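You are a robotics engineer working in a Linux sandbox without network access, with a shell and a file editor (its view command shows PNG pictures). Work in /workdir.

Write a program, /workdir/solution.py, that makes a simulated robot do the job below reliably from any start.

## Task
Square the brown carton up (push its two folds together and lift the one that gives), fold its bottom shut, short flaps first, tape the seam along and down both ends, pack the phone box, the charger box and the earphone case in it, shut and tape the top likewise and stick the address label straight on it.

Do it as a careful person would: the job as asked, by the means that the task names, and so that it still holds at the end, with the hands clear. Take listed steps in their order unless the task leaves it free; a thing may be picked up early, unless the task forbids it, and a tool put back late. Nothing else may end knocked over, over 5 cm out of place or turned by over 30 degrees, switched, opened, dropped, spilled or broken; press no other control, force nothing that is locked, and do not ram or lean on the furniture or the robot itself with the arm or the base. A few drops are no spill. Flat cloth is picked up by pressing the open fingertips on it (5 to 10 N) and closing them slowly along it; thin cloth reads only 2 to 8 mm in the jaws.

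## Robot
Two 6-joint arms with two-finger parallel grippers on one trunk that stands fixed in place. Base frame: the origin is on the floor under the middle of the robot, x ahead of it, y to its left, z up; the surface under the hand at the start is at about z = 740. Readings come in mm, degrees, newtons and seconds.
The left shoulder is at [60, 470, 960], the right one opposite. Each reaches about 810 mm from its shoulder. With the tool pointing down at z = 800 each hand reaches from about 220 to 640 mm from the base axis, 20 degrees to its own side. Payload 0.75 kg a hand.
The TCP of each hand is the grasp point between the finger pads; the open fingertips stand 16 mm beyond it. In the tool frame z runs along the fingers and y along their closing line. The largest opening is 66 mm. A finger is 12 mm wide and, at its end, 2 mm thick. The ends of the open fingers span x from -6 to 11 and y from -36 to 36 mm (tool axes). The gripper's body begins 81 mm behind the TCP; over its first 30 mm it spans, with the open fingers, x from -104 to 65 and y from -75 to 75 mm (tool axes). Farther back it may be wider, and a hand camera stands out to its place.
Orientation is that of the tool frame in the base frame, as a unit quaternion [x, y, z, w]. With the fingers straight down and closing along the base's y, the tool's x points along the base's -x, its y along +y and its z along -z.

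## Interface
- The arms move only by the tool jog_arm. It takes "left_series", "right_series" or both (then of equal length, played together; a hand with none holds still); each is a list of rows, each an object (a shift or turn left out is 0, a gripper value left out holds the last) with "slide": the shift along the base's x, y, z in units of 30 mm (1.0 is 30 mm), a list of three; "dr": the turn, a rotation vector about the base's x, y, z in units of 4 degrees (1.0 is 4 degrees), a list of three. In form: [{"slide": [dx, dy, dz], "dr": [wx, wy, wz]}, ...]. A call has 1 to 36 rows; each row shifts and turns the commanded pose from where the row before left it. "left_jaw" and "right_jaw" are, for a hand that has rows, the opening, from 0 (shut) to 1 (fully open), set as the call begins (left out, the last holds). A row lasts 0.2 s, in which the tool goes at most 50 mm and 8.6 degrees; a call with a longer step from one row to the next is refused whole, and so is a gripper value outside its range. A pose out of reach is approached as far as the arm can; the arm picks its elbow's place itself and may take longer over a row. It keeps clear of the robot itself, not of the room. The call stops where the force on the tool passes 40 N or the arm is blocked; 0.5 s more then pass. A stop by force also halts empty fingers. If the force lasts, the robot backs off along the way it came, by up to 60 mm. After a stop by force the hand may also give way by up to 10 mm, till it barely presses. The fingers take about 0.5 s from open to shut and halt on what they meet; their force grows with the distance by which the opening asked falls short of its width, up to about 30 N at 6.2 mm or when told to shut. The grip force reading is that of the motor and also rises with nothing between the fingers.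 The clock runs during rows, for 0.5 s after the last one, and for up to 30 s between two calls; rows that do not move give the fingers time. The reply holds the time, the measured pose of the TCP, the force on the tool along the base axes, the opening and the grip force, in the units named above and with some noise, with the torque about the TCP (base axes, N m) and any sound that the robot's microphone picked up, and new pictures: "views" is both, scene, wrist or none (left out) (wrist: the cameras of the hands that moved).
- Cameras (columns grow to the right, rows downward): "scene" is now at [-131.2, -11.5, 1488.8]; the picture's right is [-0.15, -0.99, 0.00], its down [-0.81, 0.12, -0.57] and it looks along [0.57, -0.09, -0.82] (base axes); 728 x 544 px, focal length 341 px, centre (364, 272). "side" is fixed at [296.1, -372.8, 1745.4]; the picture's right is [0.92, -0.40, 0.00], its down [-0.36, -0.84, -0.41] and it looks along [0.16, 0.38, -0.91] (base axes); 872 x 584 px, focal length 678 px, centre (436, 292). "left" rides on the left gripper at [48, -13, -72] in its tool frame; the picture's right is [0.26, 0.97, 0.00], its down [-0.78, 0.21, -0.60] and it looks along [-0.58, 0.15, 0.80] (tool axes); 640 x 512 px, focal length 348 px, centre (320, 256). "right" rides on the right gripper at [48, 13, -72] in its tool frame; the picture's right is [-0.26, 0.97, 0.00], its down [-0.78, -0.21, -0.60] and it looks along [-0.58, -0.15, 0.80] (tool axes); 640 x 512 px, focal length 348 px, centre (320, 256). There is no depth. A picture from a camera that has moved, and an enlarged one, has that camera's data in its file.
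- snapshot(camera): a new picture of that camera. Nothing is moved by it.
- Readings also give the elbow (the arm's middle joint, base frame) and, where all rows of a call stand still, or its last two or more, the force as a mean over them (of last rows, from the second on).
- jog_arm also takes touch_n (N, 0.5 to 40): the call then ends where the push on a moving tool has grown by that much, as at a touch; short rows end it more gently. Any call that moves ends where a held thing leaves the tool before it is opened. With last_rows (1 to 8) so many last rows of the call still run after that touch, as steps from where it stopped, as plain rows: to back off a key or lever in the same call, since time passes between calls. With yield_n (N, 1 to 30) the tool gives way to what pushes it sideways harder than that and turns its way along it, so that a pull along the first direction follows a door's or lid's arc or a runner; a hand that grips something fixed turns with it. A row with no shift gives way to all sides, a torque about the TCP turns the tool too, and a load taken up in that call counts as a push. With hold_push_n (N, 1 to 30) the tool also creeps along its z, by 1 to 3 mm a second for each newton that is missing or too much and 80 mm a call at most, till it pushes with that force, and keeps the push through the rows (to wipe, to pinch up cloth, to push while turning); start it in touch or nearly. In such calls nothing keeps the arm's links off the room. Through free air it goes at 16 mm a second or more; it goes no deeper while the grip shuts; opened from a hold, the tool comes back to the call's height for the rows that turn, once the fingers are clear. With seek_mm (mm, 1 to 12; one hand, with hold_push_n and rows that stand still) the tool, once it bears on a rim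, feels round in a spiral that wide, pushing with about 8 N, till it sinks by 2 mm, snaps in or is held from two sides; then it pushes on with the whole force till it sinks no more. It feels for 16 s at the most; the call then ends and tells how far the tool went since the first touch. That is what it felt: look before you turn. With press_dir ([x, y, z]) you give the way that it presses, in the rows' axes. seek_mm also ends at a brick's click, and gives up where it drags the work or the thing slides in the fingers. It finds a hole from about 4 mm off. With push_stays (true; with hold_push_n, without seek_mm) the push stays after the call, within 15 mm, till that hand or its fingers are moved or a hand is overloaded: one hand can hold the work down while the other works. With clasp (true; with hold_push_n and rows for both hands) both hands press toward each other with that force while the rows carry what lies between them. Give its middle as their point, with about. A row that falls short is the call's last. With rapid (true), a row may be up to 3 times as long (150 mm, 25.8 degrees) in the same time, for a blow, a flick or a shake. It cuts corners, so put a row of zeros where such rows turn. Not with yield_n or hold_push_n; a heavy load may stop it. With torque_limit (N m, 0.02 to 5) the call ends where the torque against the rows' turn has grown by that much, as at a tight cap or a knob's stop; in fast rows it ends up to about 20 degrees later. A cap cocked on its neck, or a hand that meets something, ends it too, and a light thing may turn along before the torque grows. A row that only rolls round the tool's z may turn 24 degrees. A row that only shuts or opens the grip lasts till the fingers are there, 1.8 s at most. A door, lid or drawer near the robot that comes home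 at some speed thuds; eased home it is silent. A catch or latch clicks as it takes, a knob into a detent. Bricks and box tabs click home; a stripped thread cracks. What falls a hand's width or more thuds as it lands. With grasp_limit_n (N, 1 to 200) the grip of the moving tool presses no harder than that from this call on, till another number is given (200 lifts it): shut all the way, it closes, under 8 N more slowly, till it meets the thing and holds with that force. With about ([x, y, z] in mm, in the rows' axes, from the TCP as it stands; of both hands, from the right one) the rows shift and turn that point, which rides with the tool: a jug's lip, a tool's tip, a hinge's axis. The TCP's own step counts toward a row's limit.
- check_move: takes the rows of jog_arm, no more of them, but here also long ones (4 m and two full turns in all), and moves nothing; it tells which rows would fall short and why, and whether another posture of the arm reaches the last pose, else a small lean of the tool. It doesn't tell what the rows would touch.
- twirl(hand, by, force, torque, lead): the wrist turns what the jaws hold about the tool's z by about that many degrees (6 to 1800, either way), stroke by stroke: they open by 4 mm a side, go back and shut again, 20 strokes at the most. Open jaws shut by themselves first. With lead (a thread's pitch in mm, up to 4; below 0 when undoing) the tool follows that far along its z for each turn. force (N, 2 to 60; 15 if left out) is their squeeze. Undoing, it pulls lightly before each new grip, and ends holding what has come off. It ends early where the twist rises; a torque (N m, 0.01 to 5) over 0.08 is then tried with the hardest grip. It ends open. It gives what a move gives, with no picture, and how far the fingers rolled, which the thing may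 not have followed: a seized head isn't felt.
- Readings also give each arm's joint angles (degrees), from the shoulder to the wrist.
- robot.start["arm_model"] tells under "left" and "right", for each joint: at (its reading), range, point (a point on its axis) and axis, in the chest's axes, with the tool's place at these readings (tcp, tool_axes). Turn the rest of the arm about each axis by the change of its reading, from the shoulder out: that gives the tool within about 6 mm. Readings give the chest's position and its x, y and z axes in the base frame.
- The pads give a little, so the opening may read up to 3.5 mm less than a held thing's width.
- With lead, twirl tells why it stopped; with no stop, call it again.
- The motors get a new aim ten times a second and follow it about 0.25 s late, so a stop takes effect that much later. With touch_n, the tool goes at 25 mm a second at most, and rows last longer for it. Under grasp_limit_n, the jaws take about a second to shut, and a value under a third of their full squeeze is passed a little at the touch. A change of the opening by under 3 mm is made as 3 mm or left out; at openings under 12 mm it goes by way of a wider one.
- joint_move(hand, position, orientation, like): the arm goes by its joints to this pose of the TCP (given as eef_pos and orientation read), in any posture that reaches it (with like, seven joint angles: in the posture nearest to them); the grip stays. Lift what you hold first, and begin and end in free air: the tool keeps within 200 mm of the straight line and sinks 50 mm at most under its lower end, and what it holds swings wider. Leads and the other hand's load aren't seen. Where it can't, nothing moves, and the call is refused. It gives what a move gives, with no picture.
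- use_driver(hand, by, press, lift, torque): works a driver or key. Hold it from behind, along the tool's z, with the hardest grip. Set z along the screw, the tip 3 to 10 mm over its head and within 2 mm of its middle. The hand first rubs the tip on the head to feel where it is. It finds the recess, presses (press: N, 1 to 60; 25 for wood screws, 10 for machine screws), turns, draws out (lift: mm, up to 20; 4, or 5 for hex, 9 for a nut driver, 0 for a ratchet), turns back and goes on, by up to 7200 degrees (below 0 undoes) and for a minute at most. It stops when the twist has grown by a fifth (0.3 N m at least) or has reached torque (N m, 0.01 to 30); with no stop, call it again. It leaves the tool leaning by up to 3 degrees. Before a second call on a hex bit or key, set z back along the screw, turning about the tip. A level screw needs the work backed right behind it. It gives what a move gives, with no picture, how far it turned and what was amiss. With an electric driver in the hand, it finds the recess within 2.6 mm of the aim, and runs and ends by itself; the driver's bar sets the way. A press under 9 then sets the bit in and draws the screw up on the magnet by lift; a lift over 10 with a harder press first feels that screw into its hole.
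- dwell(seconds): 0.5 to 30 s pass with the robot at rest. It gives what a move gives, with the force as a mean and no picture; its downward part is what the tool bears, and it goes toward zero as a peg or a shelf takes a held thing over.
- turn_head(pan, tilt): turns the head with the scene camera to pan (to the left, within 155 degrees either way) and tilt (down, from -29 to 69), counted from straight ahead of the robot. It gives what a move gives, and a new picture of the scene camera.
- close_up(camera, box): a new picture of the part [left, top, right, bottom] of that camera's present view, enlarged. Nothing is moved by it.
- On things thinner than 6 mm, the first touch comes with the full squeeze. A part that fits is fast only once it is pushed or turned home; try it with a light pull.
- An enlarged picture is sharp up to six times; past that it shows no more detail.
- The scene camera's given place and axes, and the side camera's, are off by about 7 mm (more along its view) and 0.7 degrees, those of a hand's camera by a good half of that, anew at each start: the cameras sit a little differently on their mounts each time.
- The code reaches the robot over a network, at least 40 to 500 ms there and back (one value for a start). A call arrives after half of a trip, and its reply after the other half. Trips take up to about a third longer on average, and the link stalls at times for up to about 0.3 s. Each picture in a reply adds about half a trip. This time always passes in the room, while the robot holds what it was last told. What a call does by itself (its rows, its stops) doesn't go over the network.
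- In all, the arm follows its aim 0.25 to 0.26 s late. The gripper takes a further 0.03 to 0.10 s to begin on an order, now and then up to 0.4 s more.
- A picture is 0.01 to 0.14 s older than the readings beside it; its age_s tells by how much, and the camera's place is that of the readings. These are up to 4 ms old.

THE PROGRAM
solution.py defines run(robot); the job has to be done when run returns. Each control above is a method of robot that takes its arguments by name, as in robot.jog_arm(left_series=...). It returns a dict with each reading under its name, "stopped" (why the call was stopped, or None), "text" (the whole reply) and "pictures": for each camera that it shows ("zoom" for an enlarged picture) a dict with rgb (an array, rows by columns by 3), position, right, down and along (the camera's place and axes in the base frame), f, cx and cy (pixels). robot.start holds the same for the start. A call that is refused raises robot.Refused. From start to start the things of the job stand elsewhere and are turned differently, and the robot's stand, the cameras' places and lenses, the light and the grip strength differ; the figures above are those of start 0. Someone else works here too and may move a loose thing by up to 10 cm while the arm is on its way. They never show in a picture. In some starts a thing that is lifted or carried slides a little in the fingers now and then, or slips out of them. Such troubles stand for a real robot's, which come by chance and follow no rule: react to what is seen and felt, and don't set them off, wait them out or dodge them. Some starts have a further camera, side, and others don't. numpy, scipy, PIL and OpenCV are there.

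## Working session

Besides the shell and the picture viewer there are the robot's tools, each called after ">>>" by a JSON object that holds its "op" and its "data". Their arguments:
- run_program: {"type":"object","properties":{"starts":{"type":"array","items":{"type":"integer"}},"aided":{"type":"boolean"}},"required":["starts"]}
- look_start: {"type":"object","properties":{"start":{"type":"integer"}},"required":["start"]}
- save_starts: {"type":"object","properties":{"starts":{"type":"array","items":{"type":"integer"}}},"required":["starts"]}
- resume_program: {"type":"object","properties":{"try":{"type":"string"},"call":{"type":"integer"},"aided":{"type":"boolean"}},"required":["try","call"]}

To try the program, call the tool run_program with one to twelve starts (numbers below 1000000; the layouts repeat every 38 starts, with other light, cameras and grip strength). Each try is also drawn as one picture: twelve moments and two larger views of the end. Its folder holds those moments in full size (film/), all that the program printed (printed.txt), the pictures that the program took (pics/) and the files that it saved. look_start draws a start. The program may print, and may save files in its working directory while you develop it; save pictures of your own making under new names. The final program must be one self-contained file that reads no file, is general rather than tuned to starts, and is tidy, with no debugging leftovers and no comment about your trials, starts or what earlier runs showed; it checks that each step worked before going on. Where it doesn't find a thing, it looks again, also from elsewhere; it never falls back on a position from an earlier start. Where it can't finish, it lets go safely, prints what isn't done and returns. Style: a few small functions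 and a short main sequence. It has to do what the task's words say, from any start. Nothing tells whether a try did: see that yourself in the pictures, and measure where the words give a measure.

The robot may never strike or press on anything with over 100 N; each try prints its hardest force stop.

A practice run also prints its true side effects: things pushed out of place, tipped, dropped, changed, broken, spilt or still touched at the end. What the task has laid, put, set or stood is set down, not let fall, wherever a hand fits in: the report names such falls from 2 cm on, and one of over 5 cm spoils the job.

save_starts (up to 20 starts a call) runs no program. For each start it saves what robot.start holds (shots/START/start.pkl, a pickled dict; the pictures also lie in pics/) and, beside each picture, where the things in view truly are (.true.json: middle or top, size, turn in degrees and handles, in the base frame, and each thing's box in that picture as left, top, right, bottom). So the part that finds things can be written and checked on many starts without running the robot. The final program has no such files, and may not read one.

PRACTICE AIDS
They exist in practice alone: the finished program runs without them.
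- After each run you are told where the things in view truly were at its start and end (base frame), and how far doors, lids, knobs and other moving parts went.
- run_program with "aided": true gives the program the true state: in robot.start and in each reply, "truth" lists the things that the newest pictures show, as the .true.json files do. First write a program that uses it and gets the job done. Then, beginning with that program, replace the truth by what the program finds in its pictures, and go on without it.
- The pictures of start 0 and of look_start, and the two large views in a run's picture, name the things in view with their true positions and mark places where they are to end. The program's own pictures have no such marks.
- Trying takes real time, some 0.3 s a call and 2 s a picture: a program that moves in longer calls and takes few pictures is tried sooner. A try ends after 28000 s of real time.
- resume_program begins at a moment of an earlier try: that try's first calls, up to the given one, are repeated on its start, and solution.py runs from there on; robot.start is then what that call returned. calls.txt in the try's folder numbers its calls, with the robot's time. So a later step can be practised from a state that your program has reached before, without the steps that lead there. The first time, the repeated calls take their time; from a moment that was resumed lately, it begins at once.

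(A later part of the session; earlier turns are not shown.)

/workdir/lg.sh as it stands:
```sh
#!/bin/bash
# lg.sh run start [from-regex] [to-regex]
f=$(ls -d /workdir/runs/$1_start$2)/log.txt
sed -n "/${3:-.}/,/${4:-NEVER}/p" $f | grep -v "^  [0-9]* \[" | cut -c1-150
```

>>> {"op": "run_program", "data": {"starts": [12,19,28,35,1,2,3,5], "aided": true}}

```text
start 12: the program ran to its end; ended at 1410 s after 581 calls; force stops 1, the hardest at 40 N; side effects: none; picture: runs/127_start12/film.png
truly, at the start (base frame, mm): brown carton middle [430.0, -95.0, 742.0], turned -90.0 degrees; phone box middle [304.0, 194.0, 757.0], turned -86.0 degrees; brown carton inside top [388.0, -95.0, 818.0], turned -90.0 degrees; charger box middle [416.0, 84.0, 757.0], turned -28.0 degrees; earphone case middle [504.0, 57.0, 752.0], turned 77.0 degrees; address label middle [585.0, 130.0, 815.0], turned -90.0 degrees; brown carton left bottom flap middle [348.0, -60.0, 748.0], turned to 0.0 degrees (shut 90.0, open 0.0); brown carton front bottom flap middle [344.0, -95.0, 742.0], turned to 0.0 degrees (shut 90.0, open 0.0); brown carton left wall middle [430.0, -60.0, 748.0], turned to 2.0 degrees (shut 90.0, open 0.0); brown carton back bottom flap middle [344.0, -245.0, 751.0], turned to 0.0 degrees (shut 90.0, open 0.0); brown carton back wall middle [430.0, -245.0, 751.0], turned to 178.0 degrees (shut 90.0, open 0.0); brown carton left top flap middle [512.0, -60.0, 748.0], turned to 0.0 degrees (shut 90.0, open 0.0); brown carton front top flap middle [516.0, -95.0, 742.0], turned to 0.0 degrees (shut 90.0, open 0.0); brown carton back top flap middle [516.0, -245.0, 751.0], turned to 0.0 degrees (shut 90.0, open 0.0); label feeder middle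 [611.0, 130.0, 777.0], turned -90.0 degrees; yellow test lead middle [325.0, 386.0, 743.0]
truly, at the end (base frame, mm): brown carton middle [377.0, -215.0, 790.0], turned 172.0 degrees; phone box middle [421.0, -104.0, 764.0], turned -10.0 degrees; charger box middle [395.0, -180.0, 763.0], turned 80.0 degrees; earphone case middle [397.0, -109.0, 793.0], turned 81.0 degrees; address label middle [585.0, 130.0, 815.0], turned -90.0 degrees; yellow banana plug middle [303.0, 533.0, 746.0], turned 0.0 degrees; yellow banana plug middle [347.0, 533.0, 746.0], turned 0.0 degrees; white usb plug middle [408.0, 531.0, 744.0], turned 0.0 degrees; blue tape gun middle [458.0, -495.0, 769.0], turned 6.0 degrees; yellow test lead middle [325.0, 386.0, 743.0]; white usb plug middle [452.0, 531.0, 744.0], turned 0.0 degrees; white test lead middle [430.0, 389.0, 742.0]; brown carton front top flap middle [382.0, -184.0, 861.0], turned to 53.2 degrees (shut 90.0, open 0.0)
truly, parts that move: brown carton left bottom flap turns from 90 (shut) to 0 (open) degrees: 0 at the start, 0 to 151.2 on the way, 89.7 at the end; brown carton front bottom flap turns from 90 (shut) to 0 (open) degrees: 0 at the start, -4.5 to 90.4 on the way, 90 at the end; brown carton left wall turns from 90 (shut) to 0 (open) degrees: 2 at the start, 2 to 133.3 on the way, 87.6 at the end; brown carton back bottom flap turns from 90 (shut) to 0 (open) degrees: 0 at the start, -17.7 to 90.5 on the way, 90 at the end; brown carton back wall turns from 90 (shut) to 0 (open) degrees: 178 at the start, 46.7 to 178 on the way, 92.4 at the end; brown carton left top flap turns from 90 (shut) to 0 (open) degrees: 0 at the start, -0.1 to 130.8 on the way, 88.7 at the end; brown carton front top flap turns from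 90 (shut) to 0 (open) degrees: 0 at the start, -60.7 to 90.3 on the way, 53.2 at the end; brown carton back top flap turns from 90 (shut) to 0 (open) degrees: 0 at the start, -56.8 to 90.4 on the way, 53.3 at the end
STOP 504 stopped in row 8 (left hand): the force on the tool passed its limit at 40 N (the readings are from after the 
RETRY 504 stopped in row 8 (left hand): the force on the tool passed i move:329 < hold_shut:1638 < seal:1988
RETRY 537 the left hand cannot reach [390. -98. 849.] solve:207 < move:327 < hold_shut:1638 < seal:1988
RETRY 557 the left hand cannot reach [ 328. -133.  919.] solve:207 < route:336 < swing:351 < press_on:1629 < hold_shut:1639 < seal:1988
RETRY 576 the left hand cannot reach [ 328. -134.  919.] solve:207 < route:336 < swing:351 < press_on:1629 < hold_shut:1639 < seal:1988
FAIL 581 shut and tape its top
  576 at l [392 -101 932] lag [-4 1 -5] [1 -2 -6] 0 r [380 -166 844] lag [5 1 1] [1 1 13] 0
FAIL 581 shut and tape its top

start 19: the program ran to its end; ended at 1377 s after 504 calls; force stops 1, the hardest at 40 N; side effects: post carton front top is still touched; picture: runs/127_start19/film.png
truly, at the start (base frame, mm): brown carton middle [470.0, -66.0, 742.0], turned -89.0 degrees; phone box middle [420.0, 130.0, 757.0], turned -88.0 degrees; brown carton inside top [428.0, -67.0, 818.0], turned -89.0 degrees; charger box middle [480.0, 246.0, 757.0], turned 89.0 degrees; earphone case middle [592.0, 250.0, 752.0], turned 88.0 degrees; address label middle [685.0, 130.0, 815.0], turned -90.0 degrees; brown carton left bottom flap middle [387.0, -33.0, 748.0], turned to 0.0 degrees (shut 90.0, open 0.0); brown carton front bottom flap middle [384.0, -68.0, 742.0], turned to 0.0 degrees (shut 90.0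, open 0.0); brown carton back bottom flap middle [387.0, -218.0, 751.0], turned to 0.0 degrees (shut 90.0, open 0.0); brown carton left wall middle [469.0, -31.0, 748.0], turned to 2.0 degrees (shut 90.0, open 0.0); brown carton back wall middle [473.0, -216.0, 751.0], turned to 178.0 degrees (shut 90.0, open 0.0); yellow test lead middle [425.0, 387.0, 743.0]; brown carton left top flap middle [551.0, -29.0, 748.0], turned to 0.0 degrees (shut 90.0, open 0.0); brown carton front top flap middle [556.0, -64.0, 742.0], turned to 0.0 degrees (shut 90.0, open 0.0); brown carton back top flap middle [559.0, -214.0, 751.0], turned to 0.0 degrees (shut 90.0, open 0.0); white test lead middle [530.0, 389.0, 742.0]
truly, at the end (base frame, mm): brown carton middle [294.0, 479.0, 990.0], turned -155.0 degrees; phone box middle [238.0, 574.0, 923.0], turned 26.0 degrees; charger box middle [295.0, 539.0, 912.0], turned 127.0 degrees; earphone case middle [276.0, 608.0, 916.0], turned 126.0 degrees; address label middle [685.0, 130.0, 815.0], turned -90.0 degrees; brown carton right top flap middle [217.0, 538.0, 1054.0], turned to 94.4 degrees (shut 90.0, open 0.0); brown carton front top flap middle [344.0, 495.0, 1051.0], turned to -45.5 degrees (shut 90.0, open 0.0); brown carton right wall middle [172.0, 504.0, 1049.0], turned to 88.0 degrees (shut 90.0, open 0.0); brown carton back top flap middle [252.0, 629.0, 1026.0], turned to 26.3 degrees (shut 90.0, open 0.0); brown carton right bottom flap middle [178.0, 495.0, 992.0], turned to 89.7 degrees (shut 90.0, open 0.0); brown carton front bottom flap middle [251.0, 485.0, 947.0], turned to 89.5 degrees (shut 90.0, open 0.0); brown carton left top flap middle [324.0, 588.0, 965.0], turned to 80.0 degrees (shut 90.0, open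 0.0); brown carton back wall middle [205.0, 600.0, 962.0], turned to 92.0 degrees (shut 90.0, open 0.0); brown carton back bottom flap middle [204.0, 545.0, 934.0], turned to 89.5 degrees (shut 90.0, open 0.0); brown carton left bottom flap middle [280.0, 539.0, 896.0], turned to 89.7 degrees (shut 90.0, open 0.0); brown carton left wall middle [326.0, 575.0, 903.0], turned to 88.0 degrees (shut 90.0, open 0.0)
truly, parts that move: brown carton left bottom flap turns from 90 (shut) to 0 (open) degrees: 0 at the start, 0 to 150.4 on the way, 89.7 at the end; brown carton front bottom flap turns from 90 (shut) to 0 (open) degrees: 0 at the start, -7.3 to 90.4 on the way, 89.5 at the end; brown carton back bottom flap turns from 90 (shut) to 0 (open) degrees: 0 at the start, -19.6 to 90.5 on the way, 89.5 at the end; brown carton left wall turns from 90 (shut) to 0 (open) degrees: 2 at the start, 2 to 135 on the way, 88 at the end; brown carton back wall turns from 90 (shut) to 0 (open) degrees: 178 at the start, 45 to 178 on the way, 92 at the end; brown carton left top flap turns from 90 (shut) to 0 (open) degrees: 0 at the start, -1.6 to 132.9 on the way, 80 at the end; brown carton front top flap turns from 90 (shut) to 0 (open) degrees: 0 at the start, -60.5 to 3.8 on the way, -45.5 at the end; brown carton back top flap turns from 90 (shut) to 0 (open) degrees: 0 at the start, -61.6 to 57.2 on the way, 26.3 at the end
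STOP 466 stopped in row 6 (right hand): the force on the tool passed its limit at 40 N (the readings are from after the
RETRY 466 stopped in row 6 (right hand): the force on the tool passed  move:329 < hold_shut:1641 < seal:1988
RETRY 479 the carton is nowhere to be seen make_sure:982 < find_box:1069 < look_again:2138
RETRY 490 the carton is nowhere to be seen make_sure:982 < find_box:1069 < look_again:2138
RETRY 501 the carton is nowhere to be seen make_sure:982 < find_box:1069 < look_again:2138
FAIL 504 shut and tape its top
  501 at l [282 511 1076] lag [-2 9 -16] [6 2 2] 66 r [282 -514 1066] lag [-2 -6 -6] [3 -1 0] 66
FAIL 504 shut and tape its top

start 28: the program ran to its end; ended at 1711 s after 643 calls; force stops 0; side effects: none; picture: runs/127_start28/film.png
truly, at the start (base frame, mm): brown carton middle [353.0, -135.0, 742.0], turned -77.0 degrees; phone box middle [362.0, 214.0, 757.0], turned 176.0 degrees; brown carton inside top [312.0, -144.0, 818.0], turned -77.0 degrees; charger box middle [518.0, 89.0, 757.0], turned 166.0 degrees; earphone case middle [521.0, -24.0, 752.0], turned -119.0 degrees; address label middle [617.0, 109.0, 815.0], turned -72.0 degrees; brown carton left wall middle [345.0, -100.0, 748.0], turned to 2.0 degrees (shut 90.0, open 0.0); brown carton back wall middle [386.0, -281.0, 751.0], turned to 178.0 degrees (shut 90.0, open 0.0); brown carton front top flap middle [437.0, -116.0, 742.0], turned to 0.0 degrees (shut 90.0, open 0.0); brown carton left top flap middle [426.0, -82.0, 748.0], turned to 0.0 degrees (shut 90.0, open 0.0); brown carton back top flap middle [470.0, -262.0, 751.0], turned to 0.0 degrees (shut 90.0, open 0.0); brown carton front bottom flap middle [269.0, -154.0, 742.0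], turned to 0.0 degrees (shut 90.0, open 0.0); brown carton left bottom flap middle [265.0, -119.0, 748.0], turned to 0.0 degrees (shut 90.0, open 0.0); brown carton back bottom flap middle [302.0, -300.0, 751.0], turned to 0.0 degrees (shut 90.0, open 0.0); blue tape gun middle [492.0, -484.0, 769.0], turned 8.0 degrees; yellow test lead middle [325.0, 387.0, 743.0]
truly, at the end (base frame, mm): brown carton middle [321.0, -189.0, 790.0], turned 149.0 degrees; phone box middle [407.0, -105.0, 764.0], turned 146.0 degrees; brown carton inside top [361.0, -123.0, 748.0], turned 149.0 degrees; charger box middle [358.0, -166.0, 763.0], turned -122.0 degrees; earphone case middle [377.0, -91.0, 791.0], turned 150.0 degrees; address label middle [342.0, -146.0, 840.0], turned -121.0 degrees; yellow banana plug middle [303.0, 534.0, 746.0], turned 0.0 degrees; yellow banana plug middle [347.0, 534.0, 746.0], turned 0.0 degrees; white usb plug middle [408.0, 532.0, 744.0], turned 0.0 degrees; yellow test lead middle [325.0, 387.0, 743.0]; white usb plug middle [452.0, 531.0, 744.0], turned 0.0 degrees; white test lead middle [430.0, 389.0, 742.0]; blue tape gun middle [500.0, -477.0, 769.0], turned 11.0 degrees; brown carton front top flap middle [341.0, -156.0, 838.0], turned to 90.3 degrees (shut 90.0, open 0.0)
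truly, parts that move: brown carton left wall turns from 90 (shut) to 0 (open) degrees: 2 at the start, 2 to 134.9 on the way, 87.4 at the end; brown carton back wall turns from 90 (shut) to 0 (open) degrees: 178 at the start, 45.1 to 178 on the way, 92.6 at the end; brown carton front top flap turns from 90 (shut) to 0 (open) degrees: 0 at the start, -64.2 to 90.4 on the way, 90.3 at the end; brown carton left top flap turns from 90 (shut) to 0 (open) degrees: 0 at the start, 0 to 132.1 on the way, 89.9 at the end; brown carton back top flap turns from 90 (shut) to 0 (open) degrees: 0 at the start, -58.5 to 90.3 on the way, 90.2 at the end; brown carton front bottom flap turns from 90 (shut) to 0 (open) degrees: 0 at the start, -6.1 to 90.4 on the way, 90 at the end; brown carton left bottom flap turns from 90 (shut) to 0 (open) degrees: 0 at the start, 0 to 152 on the way, 89.7 at the end; brown carton back bottom flap turns from 90 (shut) to 0 (open) degrees: 0 at the start, -19.2 to 90.5 on the way, 90 at the end
642 box [357 -122] 149 3 [76 86 100 85] 33 e [1 1] 0 th 87 [-18 -5 10 -5]
label [-1 0 0]

start 35: the program ran to its end; ended at 1791 s after 716 calls; force stops 0; side effects: none; picture: runs/127_start35/film.png
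truly, at the start (base frame, mm): brown carton middle [509.0, -182.0, 742.0], turned -70.0 degrees; phone box middle [354.0, 110.0, 757.0], turned -106.0 degrees; brown carton inside top [469.0, -196.0, 818.0], turned -70.0 degrees; charger box middle [555.0, 18.0, 757.0], turned -12.0 degrees; earphone case middle [452.0, -16.0, 752.0], turned -83.0 degrees; address label middle [653.0, 78.0, 815.0], turned -72.0 degrees; brown carton front bottom flap middle [428.0, -212.0, 742.0], turned to 0.0 degrees (shut 90.0, open 0.0); brown carton left bottom flap middle [419.0, -177.0, 748.0], turned to 0.0 degrees (shut 90.0, open 0.0); brown carton back bottom flap middle [479.0, -352.0, 751.0], turned to 0.0 degrees (shut 90.0, open 0.0); brown carton left wall middle [497.0, -149.0, 748.0], turned to 2.0 degrees (shut 90.0, open 0.0); brown carton back wall middle [560.0, -323.0, 751.0], turned to 178.0 degrees (shut 90.0, open 0.0); brown carton left top flap middle [574.0, -121.0, 748.0], turned to 0.0 degrees (shut 90.0, open 0.0); brown carton front top flap middle [590.0, -152.0, 742.0], turned to 0.0 degrees (shut 90.0, open 0.0); brown carton back top flap middle [641.0, -293.0, 751.0], turned to 0.0 degrees (shut 90.0, open 0.0); yellow test lead middle [375.0, 336.0, 743.0]; blue tape gun middle [534.0, -552.0, 769.0], turned -6.0 degrees
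truly, at the end (base frame, mm): brown carton middle [316.0, -196.0, 790.0], turned 147.0 degrees; phone box middle [401.0, -111.0, 764.0], turned 143.0 degrees; brown carton inside top [357.0, -131.0, 748.0], turned 147.0 degrees; charger box middle [345.0, -173.0, 763.0], turned 57.0 degrees; earphone case middle [374.0, -106.0, 793.0], turned -121.0 degrees; address label middle [336.0, -148.0, 840.0], turned -123.0 degrees; yellow banana plug middle [353.0, 483.0, 746.0], turned 0.0 degrees; yellow banana plug middle [397.0, 483.0, 746.0], turned 0.0 degrees; white usb plug middle [458.0, 481.0, 744.0], turned 0.0 degrees; yellow test lead middle [375.0, 336.0, 743.0]; white usb plug middle [502.0, 481.0, 744.0], turned 0.0 degrees; white test lead middle [480.0, 339.0, 742.0]; brown carton front top flap middle [337.0, -164.0, 838.0], turned to 90.3 degrees (shut 90.0, open 0.0); blue tape gun middle [556.0, -557.0, 769.0], turned -3.0 degrees
truly, parts that move: brown carton front bottom flap turns from 90 (shut) to 0 (open) degrees: 0 at the start, -5.9 to 90.4 on the way, 90 at the end; brown carton left bottom flap turns from 90 (shut) to 0 (open) degrees: 0 at the start, 0 to 151.3 on the way, 89.7 at the end; brown carton back bottom flap turns from 90 (shut) to 0 (open) degrees: 0 at the start, -25.8 to 90.5 on the way, 90 at the end; brown carton left wall turns from 90 (shut) to 0 (open) degrees: 2 at the start, 2 to 134.4 on the way, 87.5 at the end; brown carton back wall turns from 90 (shut) to 0 (open) degrees: 178 at the start, 45.6 to 178 on the way, 92.5 at the end; brown carton left top flap turns from 90 (shut) to 0 (open) degrees: 0 at the start, -1.8 to 133 on the way, 90 at the end; brown carton front top flap turns from 90 (shut) to 0 (open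) degrees: 0 at the start, -61.9 to 90.4 on the way, 90.3 at the end; brown carton back top flap turns from 90 (shut) to 0 (open) degrees: 0 at the start, -60.2 to 90.4 on the way, 90.3 at the end
STOP 390 stopped in row 4 (left hand): the held thing left the tool; the commanded pose is now the measured one
715 box [358 -128] 148 3 [79 89 101 88] 35 e [1 0] 1 th 88 [-16 -1 11 -2]
label [-3 4 0]

start 1: the program ran to its end; ended at 981 s after 345 calls; force stops 0; side effects: none; picture: runs/127_start1/film.png
truly, at the start (base frame, mm): brown carton middle [386.0, -165.0, 742.0], turned -80.0 degrees; phone box middle [320.0, 109.0, 757.0], turned -91.0 degrees; brown carton inside top [344.0, -172.0, 818.0], turned -80.0 degrees; charger box middle [411.0, 189.0, 757.0], turned 90.0 degrees; earphone case middle [487.0, 89.0, 752.0], turned 59.0 degrees; address label middle [611.0, 140.0, 815.0], turned -71.0 degrees; brown carton left bottom flap middle [299.0, -144.0, 748.0], turned to 0.0 degrees (shut 90.0, open 0.0); brown carton left wall middle [380.0, -130.0, 748.0], turned to 2.0 degrees (shut 90.0, open 0.0); brown carton front bottom flap middle [301.0, -180.0, 742.0], turned to 0.0 degrees (shut 90.0, open 0.0); brown carton left top flap middle [461.0, -116.0, 748.0], turned to 0.0 degrees (shut 90.0, open 0.0); brown carton front top flap middle [471.0, -150.0, 742.0], turned to 0.0 degrees (shut 90.0, open 0.0); brown carton back bottom flap middle [327.0, -327.0, 751.0], turned to 0.0 degrees (shut 90.0, open 0.0); brown carton back wall middle [412.0, -313.0, 751.0], turned to 178.0 degrees (shut 90.0, open 0.0); brown carton back top flap middle [497.0, -298.0, 751.0], turned to 0.0 degrees (shut 90.0, open 0.0); yellow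 test lead middle [325.0, 386.0, 743.0]; label feeder middle [635.0, 148.0, 777.0], turned -71.0 degrees
truly, at the end (base frame, mm): brown carton middle [428.0, -57.0, 864.0], turned 135.0 degrees; phone box middle [578.0, -145.0, 757.0], turned -90.0 degrees; brown carton inside top [373.0, -111.0, 906.0], turned 135.0 degrees; charger box middle [411.0, 189.0, 757.0], turned 90.0 degrees; earphone case middle [490.0, 110.0, 752.0], turned 90.0 degrees; address label middle [611.0, 140.0, 815.0], turned -71.0 degrees; yellow banana plug middle [303.0, 533.0, 746.0], turned 0.0 degrees; yellow banana plug middle [347.0, 533.0, 746.0], turned 0.0 degrees; white usb plug middle [408.0, 531.0, 744.0], turned 0.0 degrees; yellow test lead middle [325.0, 386.0, 743.0]; white usb plug middle [452.0, 531.0, 744.0], turned 0.0 degrees; blue tape gun middle [492.0, -474.0, 769.0], turned -18.0 degrees; white test lead middle [430.0, 389.0, 742.0]; brown carton back bottom flap middle [336.0, -139.0, 935.0], turned to 53.3 degrees (shut 90.0, open 0.0); brown carton back wall middle [314.0, -160.0, 864.0], turned to 92.6 degrees (shut 90.0, open 0.0); brown carton left bottom flap middle [424.0, -160.0, 907.0], turned to 92.0 degrees (shut 90.0, open 0.0)
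truly, parts that move: brown carton left bottom flap turns from 90 (shut) to 0 (open) degrees: 0 at the start, 0 to 151.7 on the way, 92 at the end; brown carton left wall turns from 90 (shut) to 0 (open) degrees: 2 at the start, 2 to 135 on the way, 87.4 at the end; brown carton front bottom flap turns from 90 (shut) to 0 (open) degrees: 0 at the start, -5.5 to 90.4 on the way, 53.3 at the end; brown carton left top flap turns from 90 (shut) to 0 (open) degrees: 0 at the start, 0 to 0 on the way, 0 at the end; brown carton front top flap turns from 90 (shut) to 0 (open) degrees: 0 at the start, -1.1 to 2.5 on the way, 0.5 at the end; brown carton back bottom flap turns from 90 (shut) to 0 (open) degrees: 0 at the start, -19.5 to 90.5 on the way, 53.3 at the end; brown carton back wall turns from 90 (shut) to 0 (open) degrees: 178 at the start, 45 to 178 on the way, 92.6 at the end; brown carton back top flap turns from 90 (shut) to 0 (open) degrees: 0 at the start, -0.9 to 2.7 on the way, 0.7 at the end
RETRY 249 the right hand cannot reach [ 405. -479.  848.] solve:207 < route:336 < swing:351 < take_gun:1734 < tape_seam:1936 < seal:1989
RETRY 280 the right hand cannot reach [ 406. -479.  848.] solve:207 < route:336 < swing:351 < take_gun:1734 < tape_seam:1936 < seal:1989
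RETRY 311 the right hand cannot reach [ 405. -479.  848.] solve:207 < route:336 < swing:351 < take_gun:1734 < tape_seam:1936 < seal:1989
RETRY 339 the right hand cannot reach [ 406. -479.  848.] solve:207 < route:336 < swing:351 < take_gun:1734 < tape_seam:1936 < seal:1989
FAIL 345 shut and tape its bottom
  339 at l [329 -70 917] lag [0 -1 1] [1 0 20] 66 r [564 -477 929] lag [-2 -3 -6] [-5 0 2] 66
FAIL 345 shut and tape its bottom

start 2: the program ran to its end; ended at 678 s after 256 calls; force stops 0; side effects: none; picture: runs/127_start2/film.png
truly, at the start (base frame, mm): brown carton middle [352.0, -118.0, 742.0], turned -75.0 degrees; phone box middle [354.0, 132.0, 757.0], turned -112.0 degrees; brown carton inside top [312.0, -129.0, 818.0], turned -75.0 degrees; charger box middle [511.0, 186.0, 757.0], turned -168.0 degrees; earphone case middle [473.0, 65.0, 752.0], turned 96.0 degrees; address label middle [629.0, 101.0, 815.0], turned -61.0 degrees; brown carton left bottom flap middle [264.0, -106.0, 748.0], turned to 0.0 degrees (shut 90.0, open 0.0); brown carton front bottom flap middle [269.0, -141.0, 742.0], turned to 0.0 degrees (shut 90.0, open 0.0); brown carton left wall middle [343.0, -84.0, 748.0], turned to 2.0 degrees (shut 90.0, open 0.0); brown carton left top flap middle [423.0, -63.0, 748.0], turned to 0.0 degrees (shut 90.0, open 0.0); brown carton back bottom flap middle [307.0, -285.0, 751.0], turned to 0.0 degrees (shut 90.0, open 0.0); brown carton front top flap middle [436.0, -96.0, 742.0], turned to 0.0 degrees (shut 90.0, open 0.0); brown carton back wall middle [391.0, -263.0, 751.0], turned to 178.0 degrees (shut 90.0, open 0.0); yellow test lead middle [325.0, 386.0, 743.0]; brown carton back top flap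 middle [474.0, -241.0, 751.0], turned to 0.0 degrees (shut 90.0, open 0.0); white test lead middle [430.0, 389.0, 742.0]
truly, at the end (base frame, mm): brown carton middle [435.0, -50.0, 864.0], turned 135.0 degrees; phone box middle [354.0, 150.0, 757.0], turned -180.0 degrees; brown carton inside top [380.0, -104.0, 906.0], turned 135.0 degrees; charger box middle [511.0, 186.0, 757.0], turned -168.0 degrees; earphone case middle [474.0, 79.0, 752.0], turned 90.0 degrees; address label middle [629.0, 101.0, 815.0], turned -61.0 degrees; blue tape gun middle [499.0, -475.0, 769.0], turned -1.0 degrees; yellow banana plug middle [303.0, 533.0, 746.0], turned 0.0 degrees; brown carton left wall middle [457.0, -182.0, 864.0], turned to 87.4 degrees (shut 90.0, open 0.0); yellow banana plug middle [347.0, 533.0, 746.0], turned 0.0 degrees; brown carton left bottom flap middle [431.0, -153.0, 907.0], turned to 91.6 degrees (shut 90.0, open 0.0); white usb plug middle [408.0, 531.0, 744.0], turned 0.0 degrees; brown carton left top flap middle [457.0, -182.0, 782.0], turned to 0.0 degrees (shut 90.0, open 0.0); brown carton back wall middle [321.0, -154.0, 864.0], turned to 92.6 degrees (shut 90.0, open 0.0); yellow test lead middle [325.0, 386.0, 743.0]; brown carton back bottom flap middle [343.0, -132.0, 935.0], turned to 53.4 degrees (shut 90.0, open 0.0)
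truly, parts that move: brown carton left bottom flap turns from 90 (shut) to 0 (open) degrees: 0 at the start, -0.7 to 151 on the way, 91.6 at the end; brown carton front bottom flap turns from 90 (shut) to 0 (open) degrees: 0 at the start, -7.7 to 90.4 on the way, 53.3 at the end; brown carton left wall turns from 90 (shut) to 0 (open) degrees: 2 at the start, 2 to 135 on the way, 87.4 at the end; brown carton left top flap turns from 90 (shut) to 0 (open) degrees: 0 at the start, 0 to 0 on the way, 0 at the end; brown carton back bottom flap turns from 90 (shut) to 0 (open) degrees: 0 at the start, -20 to 90.5 on the way, 53.4 at the end; brown carton front top flap turns from 90 (shut) to 0 (open) degrees: 0 at the start, -1.4 to 2.5 on the way, 0.2 at the end; brown carton back wall turns from 90 (shut) to 0 (open) degrees: 178 at the start, 45 to 178 on the way, 92.6 at the end; brown carton back top flap turns from 90 (shut) to 0 (open) degrees: 0 at the start, -1.6 to 2.9 on the way, 1.3 at the end
FAIL 256 IndexError('index 272 is out of bounds for axis 0 with size 272') residuals:827 < fit:611 < refine:830 < _refine:2250 < <genexpr>:1834 < match_gun:1834 < _match_gun:2255 < sight_gun:1842 < tape_seam:1940 < seal:1989 < attempt:2153 < job:2311
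FAIL 256 IndexError('index 272 is out of bounds for axis 0 with size 272') residuals:827 < fit:611 < refine:830 < _refine:2250 < <genexpr>:1834 < match_gun:1834 < _match_gun:2255 < sight_gun:1842 < tape_seam:1940 < seal:1989 < attempt:2153 < job:2311
  256 end l [277 519 1063] lag [3 1 -3] [3 0 1] 66 r [398 -500 923] lag [-2 -1 0] [1 1 -6] 66

start 3: the program ran to its end; ended at 1269 s after 560 calls; force stops 0; side effects: post gun on the floor; picture: runs/127_start3/film.png
truly, at the start (base frame, mm): brown carton middle [414.0, -165.0, 742.0], turned -112.0 degrees; phone box middle [313.0, 61.0, 757.0], turned -97.0 degrees; brown carton inside top [375.0, -149.0, 818.0], turned -112.0 degrees; charger box middle [404.0, 64.0, 757.0], turned 92.0 degrees; earphone case middle [502.0, 84.0, 752.0], turned 42.0 degrees; address label middle [591.0, 87.0, 815.0], turned -91.0 degrees; brown carton left wall middle [427.0, -133.0, 748.0], turned to 2.0 degrees (shut 90.0, open 0.0); brown carton left bottom flap middle [351.0, -101.0, 748.0], turned to 0.0 degrees (shut 90.0, open 0.0); brown carton front bottom flap middle [334.0, -132.0, 742.0], turned to 0.0 degrees (shut 90.0, open 0.0); brown carton back wall middle [356.0, -304.0, 751.0], turned to 178.0 degrees (shut 90.0, open 0.0); brown carton back bottom flap middle [277.0, -271.0, 751.0], turned to 0.0 degrees (shut 90.0, open 0.0); brown carton left top flap middle [503.0, -164.0, 748.0], turned to 0.0 degrees (shut 90.0, open 0.0); brown carton front top flap middle [493.0, -198.0, 742.0], turned to 0.0 degrees (shut 90.0, open 0.0); brown carton back top flap middle [436.0, -337.0, 751.0], turned to 0.0 degrees (shut 90.0, open 0.0); yellow test lead middle [325.0, 336.0, 743.0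]; white test lead middle [430.0, 339.0, 742.0]
truly, at the end (base frame, mm): brown carton middle [426.0, -41.0, 864.0], turned 139.0 degrees; phone box middle [311.0, 130.0, 757.0], turned -136.0 degrees; brown carton inside top [376.0, -99.0, 906.0], turned 139.0 degrees; charger box middle [423.0, 108.0, 757.0], turned -46.0 degrees; earphone case middle [495.0, 150.0, 752.0], turned 35.0 degrees; address label middle [591.0, 87.0, 815.0], turned -91.0 degrees; yellow banana plug middle [303.0, 483.0, 746.0], turned 0.0 degrees; yellow banana plug middle [347.0, 483.0, 746.0], turned 0.0 degrees; white usb plug middle [408.0, 481.0, 744.0], turned 0.0 degrees; white usb plug middle [452.0, 481.0, 744.0], turned 0.0 degrees; yellow test lead middle [325.0, 336.0, 743.0]; white test lead middle [430.0, 339.0, 742.0]; brown carton back wall middle [320.0, -153.0, 864.0], turned to 92.6 degrees (shut 90.0, open 0.0); bench meter middle [600.0, 600.0, 790.0], turned -90.0 degrees; brown carton back bottom flap middle [345.0, -124.0, 912.0], turned to 90.4 degrees (shut 90.0, open 0.0); brown carton left bottom flap middle [430.0, -144.0, 907.0], turned to 91.8 degrees (shut 90.0, open 0.0)
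truly, parts that move: brown carton left wall turns from 90 (shut) to 0 (open) degrees: 2 at the start, 2 to 135 on the way, 87.4 at the end; brown carton left bottom flap turns from 90 (shut) to 0 (open) degrees: 0 at the start, 0 to 151.5 on the way, 91.8 at the end; brown carton front bottom flap turns from 90 (shut) to 0 (open) degrees: 0 at the start, -3 to 90.4 on the way, 90.4 at the end; brown carton back wall turns from 90 (shut) to 0 (open) degrees: 178 at the start, 45 to 178 on the way, 92.6 at the end; brown carton back bottom flap turns from 90 (shut) to 0 (open) degrees: 0 at the start, -41 to 90.5 on the way, 90.4 at the end; brown carton left top flap turns from 90 (shut) to 0 (open) degrees: 0 at the start, -1.4 to 0.1 on the way, -1.2 at the end; brown carton front top flap turns from 90 (shut) to 0 (open) degrees: 0 at the start, -0.5 to 3.7 on the way, 0.7 at the end; brown carton back top flap turns from 90 (shut) to 0 (open) degrees: 0 at the start, -2.1 to 2.7 on the way, 0.8 at the end
STOP 76 stopped in row 4 (left hand): the held thing left the tool; the commanded pose is now the measured one
STOP 498 stopped in row 8 (right hand): the held thing left the tool; the commanded pose is now the measured one
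RETRY 498 something slipped out of a hand move:329 < take_gun:1740 < tape_seam:1936 < seal:1989
STOP 515 stopped in row 8 (right hand): the arm was blocked; the commanded pose is now the measured one
RETRY 515 stopped in row 8 (right hand): the arm was blocked; the comm move:329 < hoist_home:1800 < bring_gun_home:1812 < look_again:2144
RETRY 552 the tape gun has fallen out of reach hoist_home:1793 < bring_gun_home:1812 < look_again:2144
RETRY 557 the tape gun has fallen out of reach hoist_home:1793 < bring_gun_home:1812 < look_again:2144
FAIL 560 shut and tape its bottom
  557 at l [281 521 1052] lag [-1 -1 4] [2 0 4] 66 r [281 -520 1064] lag [-1 0 -4] [6 -2 3] 46
FAIL 560 shut and tape its bottom

start 5: the program ran to its end; ended at 667 s after 278 calls; force stops 0; side effects: post carton front bottom is still touched; picture: runs/127_start5/film.png
truly, at the start (base frame, mm): brown carton middle [453.0, -129.0, 742.0], turned -84.0 degrees; phone box middle [297.0, 137.0, 757.0], turned 84.0 degrees; brown carton inside top [411.0, -134.0, 818.0], turned -84.0 degrees; charger box middle [415.0, 207.0, 757.0], turned -87.0 degrees; earphone case middle [478.0, 84.0, 752.0], turned 155.0 degrees; address label middle [604.0, 146.0, 815.0], turned -95.0 degrees; brown carton left bottom flap middle [367.0, -103.0, 748.0], turned to 0.0 degrees (shut 90.0, open 0.0); brown carton front bottom flap middle [367.0, -138.0, 742.0], turned to 0.0 degrees (shut 90.0, open 0.0); brown carton left wall middle [449.0, -95.0, 748.0], turned to 2.0 degrees (shut 90.0, open 0.0); yellow test lead middle [325.0, 386.0, 743.0]; brown carton back bottom flap middle [383.0, -288.0, 751.0], turned to 0.0 degrees (shut 90.0, open 0.0); white test lead middle [430.0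, 389.0, 742.0]; brown carton left top flap middle [531.0, -86.0, 748.0], turned to 0.0 degrees (shut 90.0, open 0.0); label feeder middle [630.0, 143.0, 777.0], turned -95.0 degrees; brown carton back wall middle [468.0, -279.0, 751.0], turned to 178.0 degrees (shut 90.0, open 0.0); brown carton front top flap middle [539.0, -120.0, 742.0], turned to 0.0 degrees (shut 90.0, open 0.0)
truly, at the end (base frame, mm): brown carton middle [429.0, -55.0, 864.0], turned 135.0 degrees; phone box middle [311.0, 129.0, 757.0], turned 0.0 degrees; brown carton inside top [375.0, -110.0, 906.0], turned 135.0 degrees; charger box middle [415.0, 207.0, 757.0], turned -87.0 degrees; earphone case middle [478.0, 84.0, 752.0], turned 155.0 degrees; address label middle [604.0, 146.0, 815.0], turned -95.0 degrees; brown carton front bottom flap middle [402.0, -82.0, 912.0], turned to 90.4 degrees (shut 90.0, open 0.0); brown carton back bottom flap middle [344.0, -133.0, 912.0], turned to 90.4 degrees (shut 90.0, open 0.0); brown carton right bottom flap middle [320.0, -56.0, 905.0], turned to 95.0 degrees (shut 90.0, open 0.0); brown carton left bottom flap middle [426.0, -159.0, 907.0], turned to 91.7 degrees (shut 90.0, open 0.0); brown carton back wall middle [317.0, -160.0, 864.0], turned to 92.2 degrees (shut 90.0, open 0.0); brown carton right wall middle [294.0, -29.0, 864.0], turned to 87.8 degrees (shut 90.0, open 0.0); brown carton left wall middle [452.0, -187.0, 864.0], turned to 87.8 degrees (shut 90.0, open 0.0); brown carton front top flap middle [429.0, -56.0, 778.0], turned to 0.2 degrees (shut 90.0, open 0.0); brown carton back top flap middle [317.0, -160.0, 778.0], turned to 0.7 degrees (shut 90.0, open 0.0); brown carton right top flap middle [295.0, -29.0, 782.0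], turned to 1.1 degrees (shut 90.0, open 0.0)
truly, parts that move: brown carton left bottom flap turns from 90 (shut) to 0 (open) degrees: 0 at the start, 0 to 150.6 on the way, 91.7 at the end; brown carton front bottom flap turns from 90 (shut) to 0 (open) degrees: 0 at the start, -6.5 to 90.4 on the way, 90.4 at the end; brown carton left wall turns from 90 (shut) to 0 (open) degrees: 2 at the start, 2 to 135 on the way, 87.8 at the end; brown carton back bottom flap turns from 90 (shut) to 0 (open) degrees: 0 at the start, -24.2 to 90.5 on the way, 90.4 at the end; brown carton left top flap turns from 90 (shut) to 0 (open) degrees: 0 at the start, 0 to 0 on the way, -0 at the end; brown carton back wall turns from 90 (shut) to 0 (open) degrees: 178 at the start, 45 to 178 on the way, 92.2 at the end; brown carton front top flap turns from 90 (shut) to 0 (open) degrees: 0 at the start, -2.2 to 1.8 on the way, 0.2 at the end; brown carton back top flap turns from 90 (shut) to 0 (open) degrees: 0 at the start, -1.6 to 2.8 on the way, 0.7 at the end
FAIL 278 IndexError('list index out of range') in_step:1124 < push_long_flaps:1616 < seal:1987 < attempt:2153 < job:2311
FAIL 278 IndexError('list index out of range') in_step:1124 < push_long_flaps:1616 < seal:1987 < attempt:2153 < job:2311
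  278 end l [391 -95 919] lag [-1 -2 0] [2 -1 11] 0 r [354 -123 920] lag [-1 0 -2] [0 0 2] 0
```

```bash
cd /workdir; ./lg.sh 127 12 "== .*its top" "RETRY 537"; echo; ./lg.sh 127 19 "== .*its top" "RETRY 479"
```

```text
== 425 shut and tape its top 1006s
  432 bent [55 -30 0 -29] th 88 [369 -98] 139 3 r [-3 2 -5] 9
437 box [369 -99] 139 2 [26 -30 0 -30] 46 e [-1 0] 0 th 87 [0 0 0 -1]
  442 bent [26 -30 54 -29] th 87 [373 -106] 137 3 r [0 0 -2] 8
447 box [372 -105] 138 3 [26 -30 26 -30] 45 e [0 -1] -1 th 87 [0 0 0 -1]
  453 level [100 -30 90 -29] th 87 [372 -104] 139 l [-6 1 6] 15 r [4 -2 4] 8
  459 deep [156 -30 123 -29] th 87 [371 -103] 139 l [2 3 -6] 9 r [0 -1 1] 8
463 box [371 -104] 138 3 [95 -30 78 -30] 48 e [0 -1] -1 th 87 [0 0 0 -1]
  469 held [95 -30 91 -29] th 87 [371 -103] 139 r [2 -1 -1] 5
  476 bent [95 -30 94 46] th 87 [372 -104] 138 3 l [1 3 -2] 13 r [0 -1 2] 3
481 box [373 -108] 138 2 [95 -30 94 15] 43 e [-1 0] 0 th 88 [0 0 -1 0]
  486 before [95 -30 95 15] th 87 [373 -108] 138 l [-3 -3 0] 12 r [-1 -2 3] 2
  487 42 [95 -30 95 29] th 88 [361 -129] 146 l [-2 -8 3] 11 r [-1 -2 4] 2
  488 66 [95 -30 94 35] th 88 [359 -141] 150 l [3 3 1] 15 r [-1 -2 3] 2
  489 90 [95 -30 94 15] th 88 [355 -151] 153 l [4 12 11] 4 r [-1 -2 3] 2
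494 box [387 -81] 153 2 [90 88 96 90] 14 e [32 70] 0 th 88 [-5 117 18 75]
494 box [355 -152] 153 3 [95 -30 78 15] 42 e [-1 -1] 0 th 88 [0 0 0 0]
  498 before [95 -30 79 15] th 88 [355 -151] 153 l [-9 12 38] 3 r [0 0 0] 8
  499 18 [95 -3 79 15] th 88 [358 -147] 153 l [-5 18 39] 4 r [-3 0 3] 12
  500 54 [95 -10 79 15] th 88 [369 -131] 153 l [5 36 40] 9 r [3 -7 7] 20
  501 90 [95 1 79 15] th 88 [382 -123] 156 l [15 49 40] 10 r [13 -13 11] 14
503 box [382 -122] 157 2 [95 -1 79 91] 30 e [0 1] 1 th 88 [0 -2 0 76]
503 box [382 -122] 156 2 [82 92 90 92] 30 e [0 1] 0 th 88 [-13 91 11 77]
STOP 504 stopped in row 8 (left hand): the force on the tool passed its limit at 40 N (the readings are from after the 
Trouble: stopped in row 8 (left hand): the force on the tool passed its limit at 40 N (the readings are from after the stop); the commanded pose is no
RETRY 504 stopped in row 8 (left hand): the force on the tool passed i move:329 < hold_shut:1638 < seal:1988
  504 at l [430 -54 837] lag [0 0 0] [-2 3 2] 0 r [350 -189 833] lag [0 0 0] [-3 -2 2] 0
510 box [387 -113] 160 3 [95 -9 79 15] 44 e [-2 0] 0 th 88 [0 0 0 0]
  516 held [95 -9 85 15] th 88 [389 -112] 160 r [4 0 -6] 6
  520 before [95 -9 87 15] th 88 [389 -112] 160 l [0 -1 0] 1 r [2 0 -4] 4
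  521 42 [95 -9 87 27] th 88 [382 -132] 169 l [-3 -3 4] 11 r [2 0 -4] 4
  522 66 [95 -9 88 46] th 88 [384 -139] 171 l [1 1 -3] 19 r [3 -1 -4] 3
  523 90 [95 -9 88 53] th 88 [385 -141] 172 l [3 -5 -23] 21 r [6 -6 -3] 5
528 box [385 -141] 172 2 [95 -10 90 87] 44 e [0 0] 0 th 88 [0 0 0 -3]
  532 before [95 -10 90 90] th 88 [385 -141] 172 l [2 2 -2] 16 r [0 0 -1] 8
  533 18 [95 14 90 90] th 88 [385 -141] 172 l [2 2 -2] 16 r [3 1 2] 10
  534 54 [95 50 90 90] th 88 [385 -141] 172 l [1 2 -2] 16 r [5 -8 7] 16
  535 90 [95 90 90 90] th 88 [385 -141] 172 l [1 2 -2] 16 r [3 -2 1] 12
537 box [385 -141] 172 2 [87 90 91 88] 57 e [0 0] 0 th 88 [-8 0 1 -3]
Trouble: the left hand cannot reach [390. -98. 849.]
RETRY 537 the left hand cannot reach [390. -98. 849.] solve:207 < move:327 < hold_shut:1638 < seal:1988

== 384 shut and tape its top 939s
  388 bent [57 -30 0 -31] th 87 [407 -104] 139 2 r [-4 0 -1] 10
393 box [402 -104] 138 2 [28 -30 -1 -32] 43 e [-5 0] -1 th 87 [1 -1 -1 -1]
  400 bent [28 -30 56 -31] th 87 [408 -105] 138 2 r [0 2 -3] 5
405 box [403 -106] 137 2 [28 -30 26 -32] 41 e [-4 0] -1 th 87 [0 -1 -1 -1]
  410 level [102 -30 92 -31] th 87 [407 -106] 138 l [-3 1 7] 16 r [6 -2 2] 7
  415 deep [156 -30 133 -31] th 87 [406 -105] 138 l [3 4 -2] 8 r [-3 -3 4] 7
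419 box [402 -105] 137 2 [95 -30 79 -31] 43 e [-4 0] -1 th 87 [0 -1 -1 0]
  423 held [95 -30 97 -31] th 87 [406 -105] 138 r [3 1 -1] 7
  429 bent [95 -30 101 45] th 87 [408 -107] 138 2 l [2 0 -7] 13 r [-1 0 2] 4
434 box [402 -107] 138 2 [95 -31 98 14] 40 e [-4 0] 0 th 87 [0 -1 -2 0]
  439 before [95 -30 101 13] th 87 [407 -107] 138 l [-1 -1 1] 3 r [-2 -1 4] 3
  440 42 [95 -30 100 27] th 87 [392 -128] 150 l [-7 -6 5] 13 r [-1 -1 4] 3
  441 66 [95 -30 100 34] th 87 [392 -130] 150 l [4 13 1] 16 r [-1 -1 4] 2
  442 90 [95 -30 100 23] th 87 [391 -138] 153 l [10 19 -2] 8 r [-1 -1 4] 1
447 box [397 -107] 154 4 [95 91 94 89] 10 e [11 42] -4 th 87 [0 121 14 75]
447 box [381 -149] 157 2 [95 -30 80 90] 40 e [-5 0] -1 th 87 [0 -1 0 76]
  452 before [95 -30 80 14] th 87 [386 -149] 158 l [-11 11 37] 3 r [-1 -1 2] 11
  453 6 [95 -10 80 14] th 87 [389 -143] 158 l [-6 18 37] 3 r [3 3 -3] 11
  454 54 [95 -17 80 14] th 87 [401 -126] 160 l [6 37 39] 7 r [10 -9 0] 22
  455 90 [95 1 80 14] th 87 [409 -115] 160 l [16 51 39] 11 r [13 -16 8] 11
457 box [405 -115] 160 2 [11 -1 81 14] 35 e [-4 1] 0 th 88 [-84 -2 1 1]
  465 across [95 -29 86 56] th 88 [393 -93] 158 l [-27 -30 -5] 30 r [-1 -9 11] 4
STOP 466 stopped in row 6 (right hand): the force on the tool passed its limit at 40 N (the readings are from after the
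Trouble: stopped in row 6 (right hand): the force on the tool passed its limit at 40 N (the readings are from after the stop); the commanded pose is n
RETRY 466 stopped in row 6 (right hand): the force on the tool passed  move:329 < hold_shut:1641 < seal:1988
  466 at l [330 -101 850] lag [0 0 0] [-2 -5 9] 58 r [390 -164 845] lag [0 0 0] [-2 -2 1] 0
472 box [378 -128] 176 3 [9 79 80 90] 8 e [124 -665] -30 th 88 [-86 127 0 62]
472 box [378 -128] 176 3 [7 79 79 90] 8 e [124 -665] -30 th 88 [-88 127 0 62]
473 box [379 -79] 178 1 [8 91 78 87] 8 e [126 -616] -28 th 88 [-87 139 -1 59]
473 box [285 -191] 168 11 [49 14 100 -2] 10 e [33 -728] -38 th 88 [-46 62 20 -30]
476 box [405 -135] 154 1 [7 58 85 80] 2 e [152 -672] -52 th 88 [-88 106 6 52]
476 box [286 -220] 170 9 [10 92 79 88] 7 e [34 -757] -36 th 88 [-85 140 -1 60]
476 box [406 -140] 153 1 [5 46 91 88] 4 e [153 -677] -53 th 88 [-90 94 11 60]
476 box [457 -19] 178 1 [14 30 79 12] 7 e [204 -556] -28 th 88 [-81 78 -1 -16]
479 box [404 -144] 146 2 [11 71 81 82] 2 e [146 -686] -60 th 88 [-84 116 1 55]
479 box [436 -238] 184 -5 [10 80 80 75] 4 e [178 -781] -22 th 88 [-85 125 0 47]
479 box [421 -117] 143 4 [8 92 81 90] 4 e [163 -659] -63 th 88 [-87 137 1 63]
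479 box [310 -17] 159 -5 [100 -2 76 42] 13 e [52 -559] -47 th 88 [6 43 -4 14]
Trouble: the carton is nowhere to be seen
RETRY 479 the carton is nowhere to be seen make_sure:982 < find_box:1069 < look_again:2138
```

```bash
cd /workdir; ./lg.sh 127 5 "== .*its bottom"; echo;  ./lg.sh 127 3 | sed -n '1,200p' | grep -v "^  " | cut -c1-130
```

```text
== 126 shut and tape its bottom 319s
  130 bent [54 -13 0 0] th 78 [372 -106] 138 3 r [-1 -1 -2] 7
135 box [373 -106] 137 -10 [26 -10 2 1] 43 e [0 0] 0 th 80 [0 0 1 1]
  139 bent [26 -10 53 -6] th 82 [378 -106] 136 3 r [1 2 -4] 11
144 box [382 -105] 133 -6 [26 -10 26 -2] 44 e [1 0] 0 th 84 [0 0 1 0]
  148 level [92 -10 85 -1] th 88 [382 -102] 136 l [-2 -1 2] 12 r [0 0 0] 8
  154 deep [156 -10 150 -1] th 88 [382 -100] 136 l [1 1 -4] 5 r [-3 1 -3] 11
158 box [382 -100] 136 -1 [96 -10 93 -1] 41 e [1 0] 0 th 89 [1 -1 1 0]
  165 bent [95 -10 92 46] th 88 [373 -105] 138 3 l [1 4 -4] 11
170 box [374 -103] 138 -2 [96 -10 93 21] 42 e [1 -1] 0 th 88 [1 0 1 1]
  177 bent [95 45 91 21] th 91 [369 -113] 137 3 l [6 -5 -6] 5
182 box [366 -113] 136 -1 [96 21 92 21] 42 e [1 0] 0 th 89 [1 1 1 1]
  187 before [95 21 91 21] th 89 [364 -112] 136 l [-2 -2 -2] 10 r [0 0 -1] 8
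  188 42 [95 37 91 31] th 87 [368 -113] 135 l [7 21 8] 14 r [-1 -4 4] 13
  189 66 [95 65 91 62] th 88 [373 -111] 135 l [8 30 6] 13 r [0 -4 4] 14
  190 90 [95 90 91 90] th 88 [372 -110] 135 l [1 -1 0] 16 r [0 1 0] 12
192 box [373 -111] 134 -2 [82 89 98 90] 43 e [1 -1] -1 th 88 [-13 -1 6 0]
  200 across [95 90 92 90] th 88 [369 -114] 135 l [2 1 0] 22 r [1 0 0] 11
203 box [369 -113] 134 -2 [84 89 92 91] 41 e [-1 1] -1 th 88 [-11 -1 0 1]
205 confirm tape r True [3 1 0] 39
  214 gripped r [485 -549 750] lag [1 0 1] [8 -2 -2] 22
218 gun [0 2 0 9 2 3] 42 e [2 4 -1]
TEXT 254 heard: snap
265 box [372 -110] 135 -2 [89 90 95 93] 41 e [1 -1] 0 th 88 [-6 0 3 2]
   tape [21 20 20 18 18 18 17 17 17 15 15 14 13 12 8 4 0]
   tape [23 23 23]
   tape [19 18 20]
273 box [372 -110] 135 -2 [94 90 104 66] 39 e [1 -1] 0 th 88 [-1 0 13 -24]
  276 before [95 90 92 90] th 88 [370 -109] 135 l [0 1 1] 16 r [0 1 0] 5
  277 78 [95 90 92 90] th 88 [370 -109] 135 l [-3 0 5] 3 r [1 1 -1] 8
  278 90 [95 90 92 90] th 88 [370 -109] 135 l [-1 2 0] 11 r [0 1 -2] 3
FAIL 278 IndexError('list index out of range') in_step:1124 < push_long_flaps:1616 < seal:1987 < attempt:2153 < job:2311
  278 end l [391 -95 919] lag [-1 -2 0] [2 -1 11] 0 r [354 -123 920] lag [-1 0 -2] [0 0 2] 0

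== 0 calibrate the arms 0s
== 49 find the things 87s
gauge [2 -3 0]
60 find charger box [0 0 0] 40 3
64 flat [385 -238] 68 39 e [-1 1] 0
== 64 square the carton up 138s
66 confirm phon l True [1 1 0] 51
71 confirm phon l True [1 3 1] 41
STOP 76 stopped in row 4 (left hand): the held thing left the tool; the commanded pose is now the measured one
81 confirm char l True [0 0 0] 44
86 confirm char l True [0 -1 1] 34
107 confirm earp l True [0 0 2] 43
112 confirm earp l True [0 0 2] 44
125 confirm earp l True [0 0 2] 52
130 confirm earp l True [0 1 2] 52
151 confirm phon l True [0 1 0] 48
156 confirm phon l True [0 3 1] 40
180 flat [378 -190] 91 42 e [-2 0] 0
206 tube [395 -222] 92 88 33 true 87
223 box [378 -113] 137 -4 [1 -12 2 2] 39 e [1 -1] 0 th 86 [1 -1 2 1]
== 223 shut and tape its bottom 516s
235 box [374 -98] 138 -5 [27 -12 2 1] 40 e [-1 -1] 0 th 85 [0 0 2 1]
247 box [376 -105] 136 -5 [27 -9 27 -1] 40 e [0 -1] 0 th 85 [0 2 0 0]
263 box [377 -99] 140 -2 [97 -13 90 -1] 41 e [-1 0] 0 th 88 [1 -1 -1 0]
279 box [376 -101] 139 -3 [103 -13 101 2] 42 e [0 -1] 0 th 87 [1 -1 0 1]
291 box [374 -106] 137 -2 [96 -13 90 22] 40 e [0 -1] 0 th 88 [1 -1 -2 0]
303 box [370 -108] 138 -2 [96 19 91 22] 43 e [1 -1] 0 th 88 [1 -1 -1 1]
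313 box [376 -104] 138 -3 [83 89 94 91] 43 e [-1 0] 0 th 87 [-13 -1 2 1]
324 box [374 -107] 138 -2 [91 89 96 91] 41 e [0 0] 0 th 87 [-5 -2 4 1]
327 confirm tape r True [-4 0 -1] 45
340 gun [1 -12 0 12 3 -11] 37 e [3 3 2]
TEXT 371 heard: snap
383 box [375 -104] 138 -2 [87 91 106 92] 44 e [1 -1] 0 th 88 [-8 0 14 2]
391 box [375 -104] 138 -3 [86 91 108 92] 44 e [1 -1] 0 th 88 [-10 0 16 2]
392 box [375 -104] 138 -3 [83 90 100 92] 43 e [1 -1] 0 th 88 [-12 0 9 2]
400 box [375 -104] 138 -2 [86 90 100 92] 34 e [0 0] 0 th 88 [-9 -1 9 1]
403 confirm tape r False [-23 8 -2] 12
409 confirm tape r True [-3 0 0] 40
423 gun [0 -6 -1 8 4 4] 28 e [2 1 0]
TEXT 456 heard: snap
467 box [375 -99] 139 -2 [86 90 104 92] 45 e [0 0] 0 th 87 [-9 0 12 2]
475 box [375 -99] 139 -3 [87 90 107 92] 46 e [0 0] 0 th 87 [-8 0 15 2]
476 box [375 -99] 139 -3 [87 90 98 92] 46 e [0 0] 0 th 87 [-8 0 6 2]
484 box [375 -101] 139 -2 [89 90 107 92] 36 e [0 0] 0 th 87 [-6 0 15 2]
487 confirm tape r True [-3 0 -1] 41
STOP 498 stopped in row 8 (right hand): the held thing left the tool; the commanded pose is now the measured one
Trouble: something slipped out of a hand
RETRY 498 something slipped out of a hand move:329 < take_gun:1740 < tape_seam:1936 < seal:1989
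505 box [375 -101] 139 -3 [88 90 111 92] 46 e [0 -1] 0 th 87 [-7 0 19 2]
506 fallen [445 -620 769] -173 1 [434 -619 769] 8 0
STOP 515 stopped in row 8 (right hand): the arm was blocked; the commanded pose is now the measured one
Trouble: stopped in row 8 (right hand): the arm was blocked; the commanded pose is now the measured one
RETRY 515 stopped in row 8 (right hand): the arm was blocked; the comm move:329 < hoist_home:1800 < bring_gun_home:1812 < look_aga
TEXT 548 heard: thud, thud
551 box [375 -101] 139 -3 [84 90 108 92] 44 e [0 -1] 0 th 87 [-12 0 16 2]
552 fallen [679 -273 760] 169 -1 [242 -623 954] 23 55
Trouble: the tape gun has fallen out of reach
RETRY 552 the tape gun has fallen out of reach hoist_home:1793 < bring_gun_home:1812 < look_again:2144
556 box [375 -101] 139 -3 [91 90 106 66] 43 e [0 -1] 0 th 87 [-4 0 14 -24]
557 fallen [672 -323 769] 167 1 [242 -623 954] 23 55
Trouble: the tape gun has fallen out of reach
RETRY 557 the tape gun has fallen out of reach hoist_home:1793 < bring_gun_home:1812 < look_again:2144
FAIL 560 shut and tape its bottom
```

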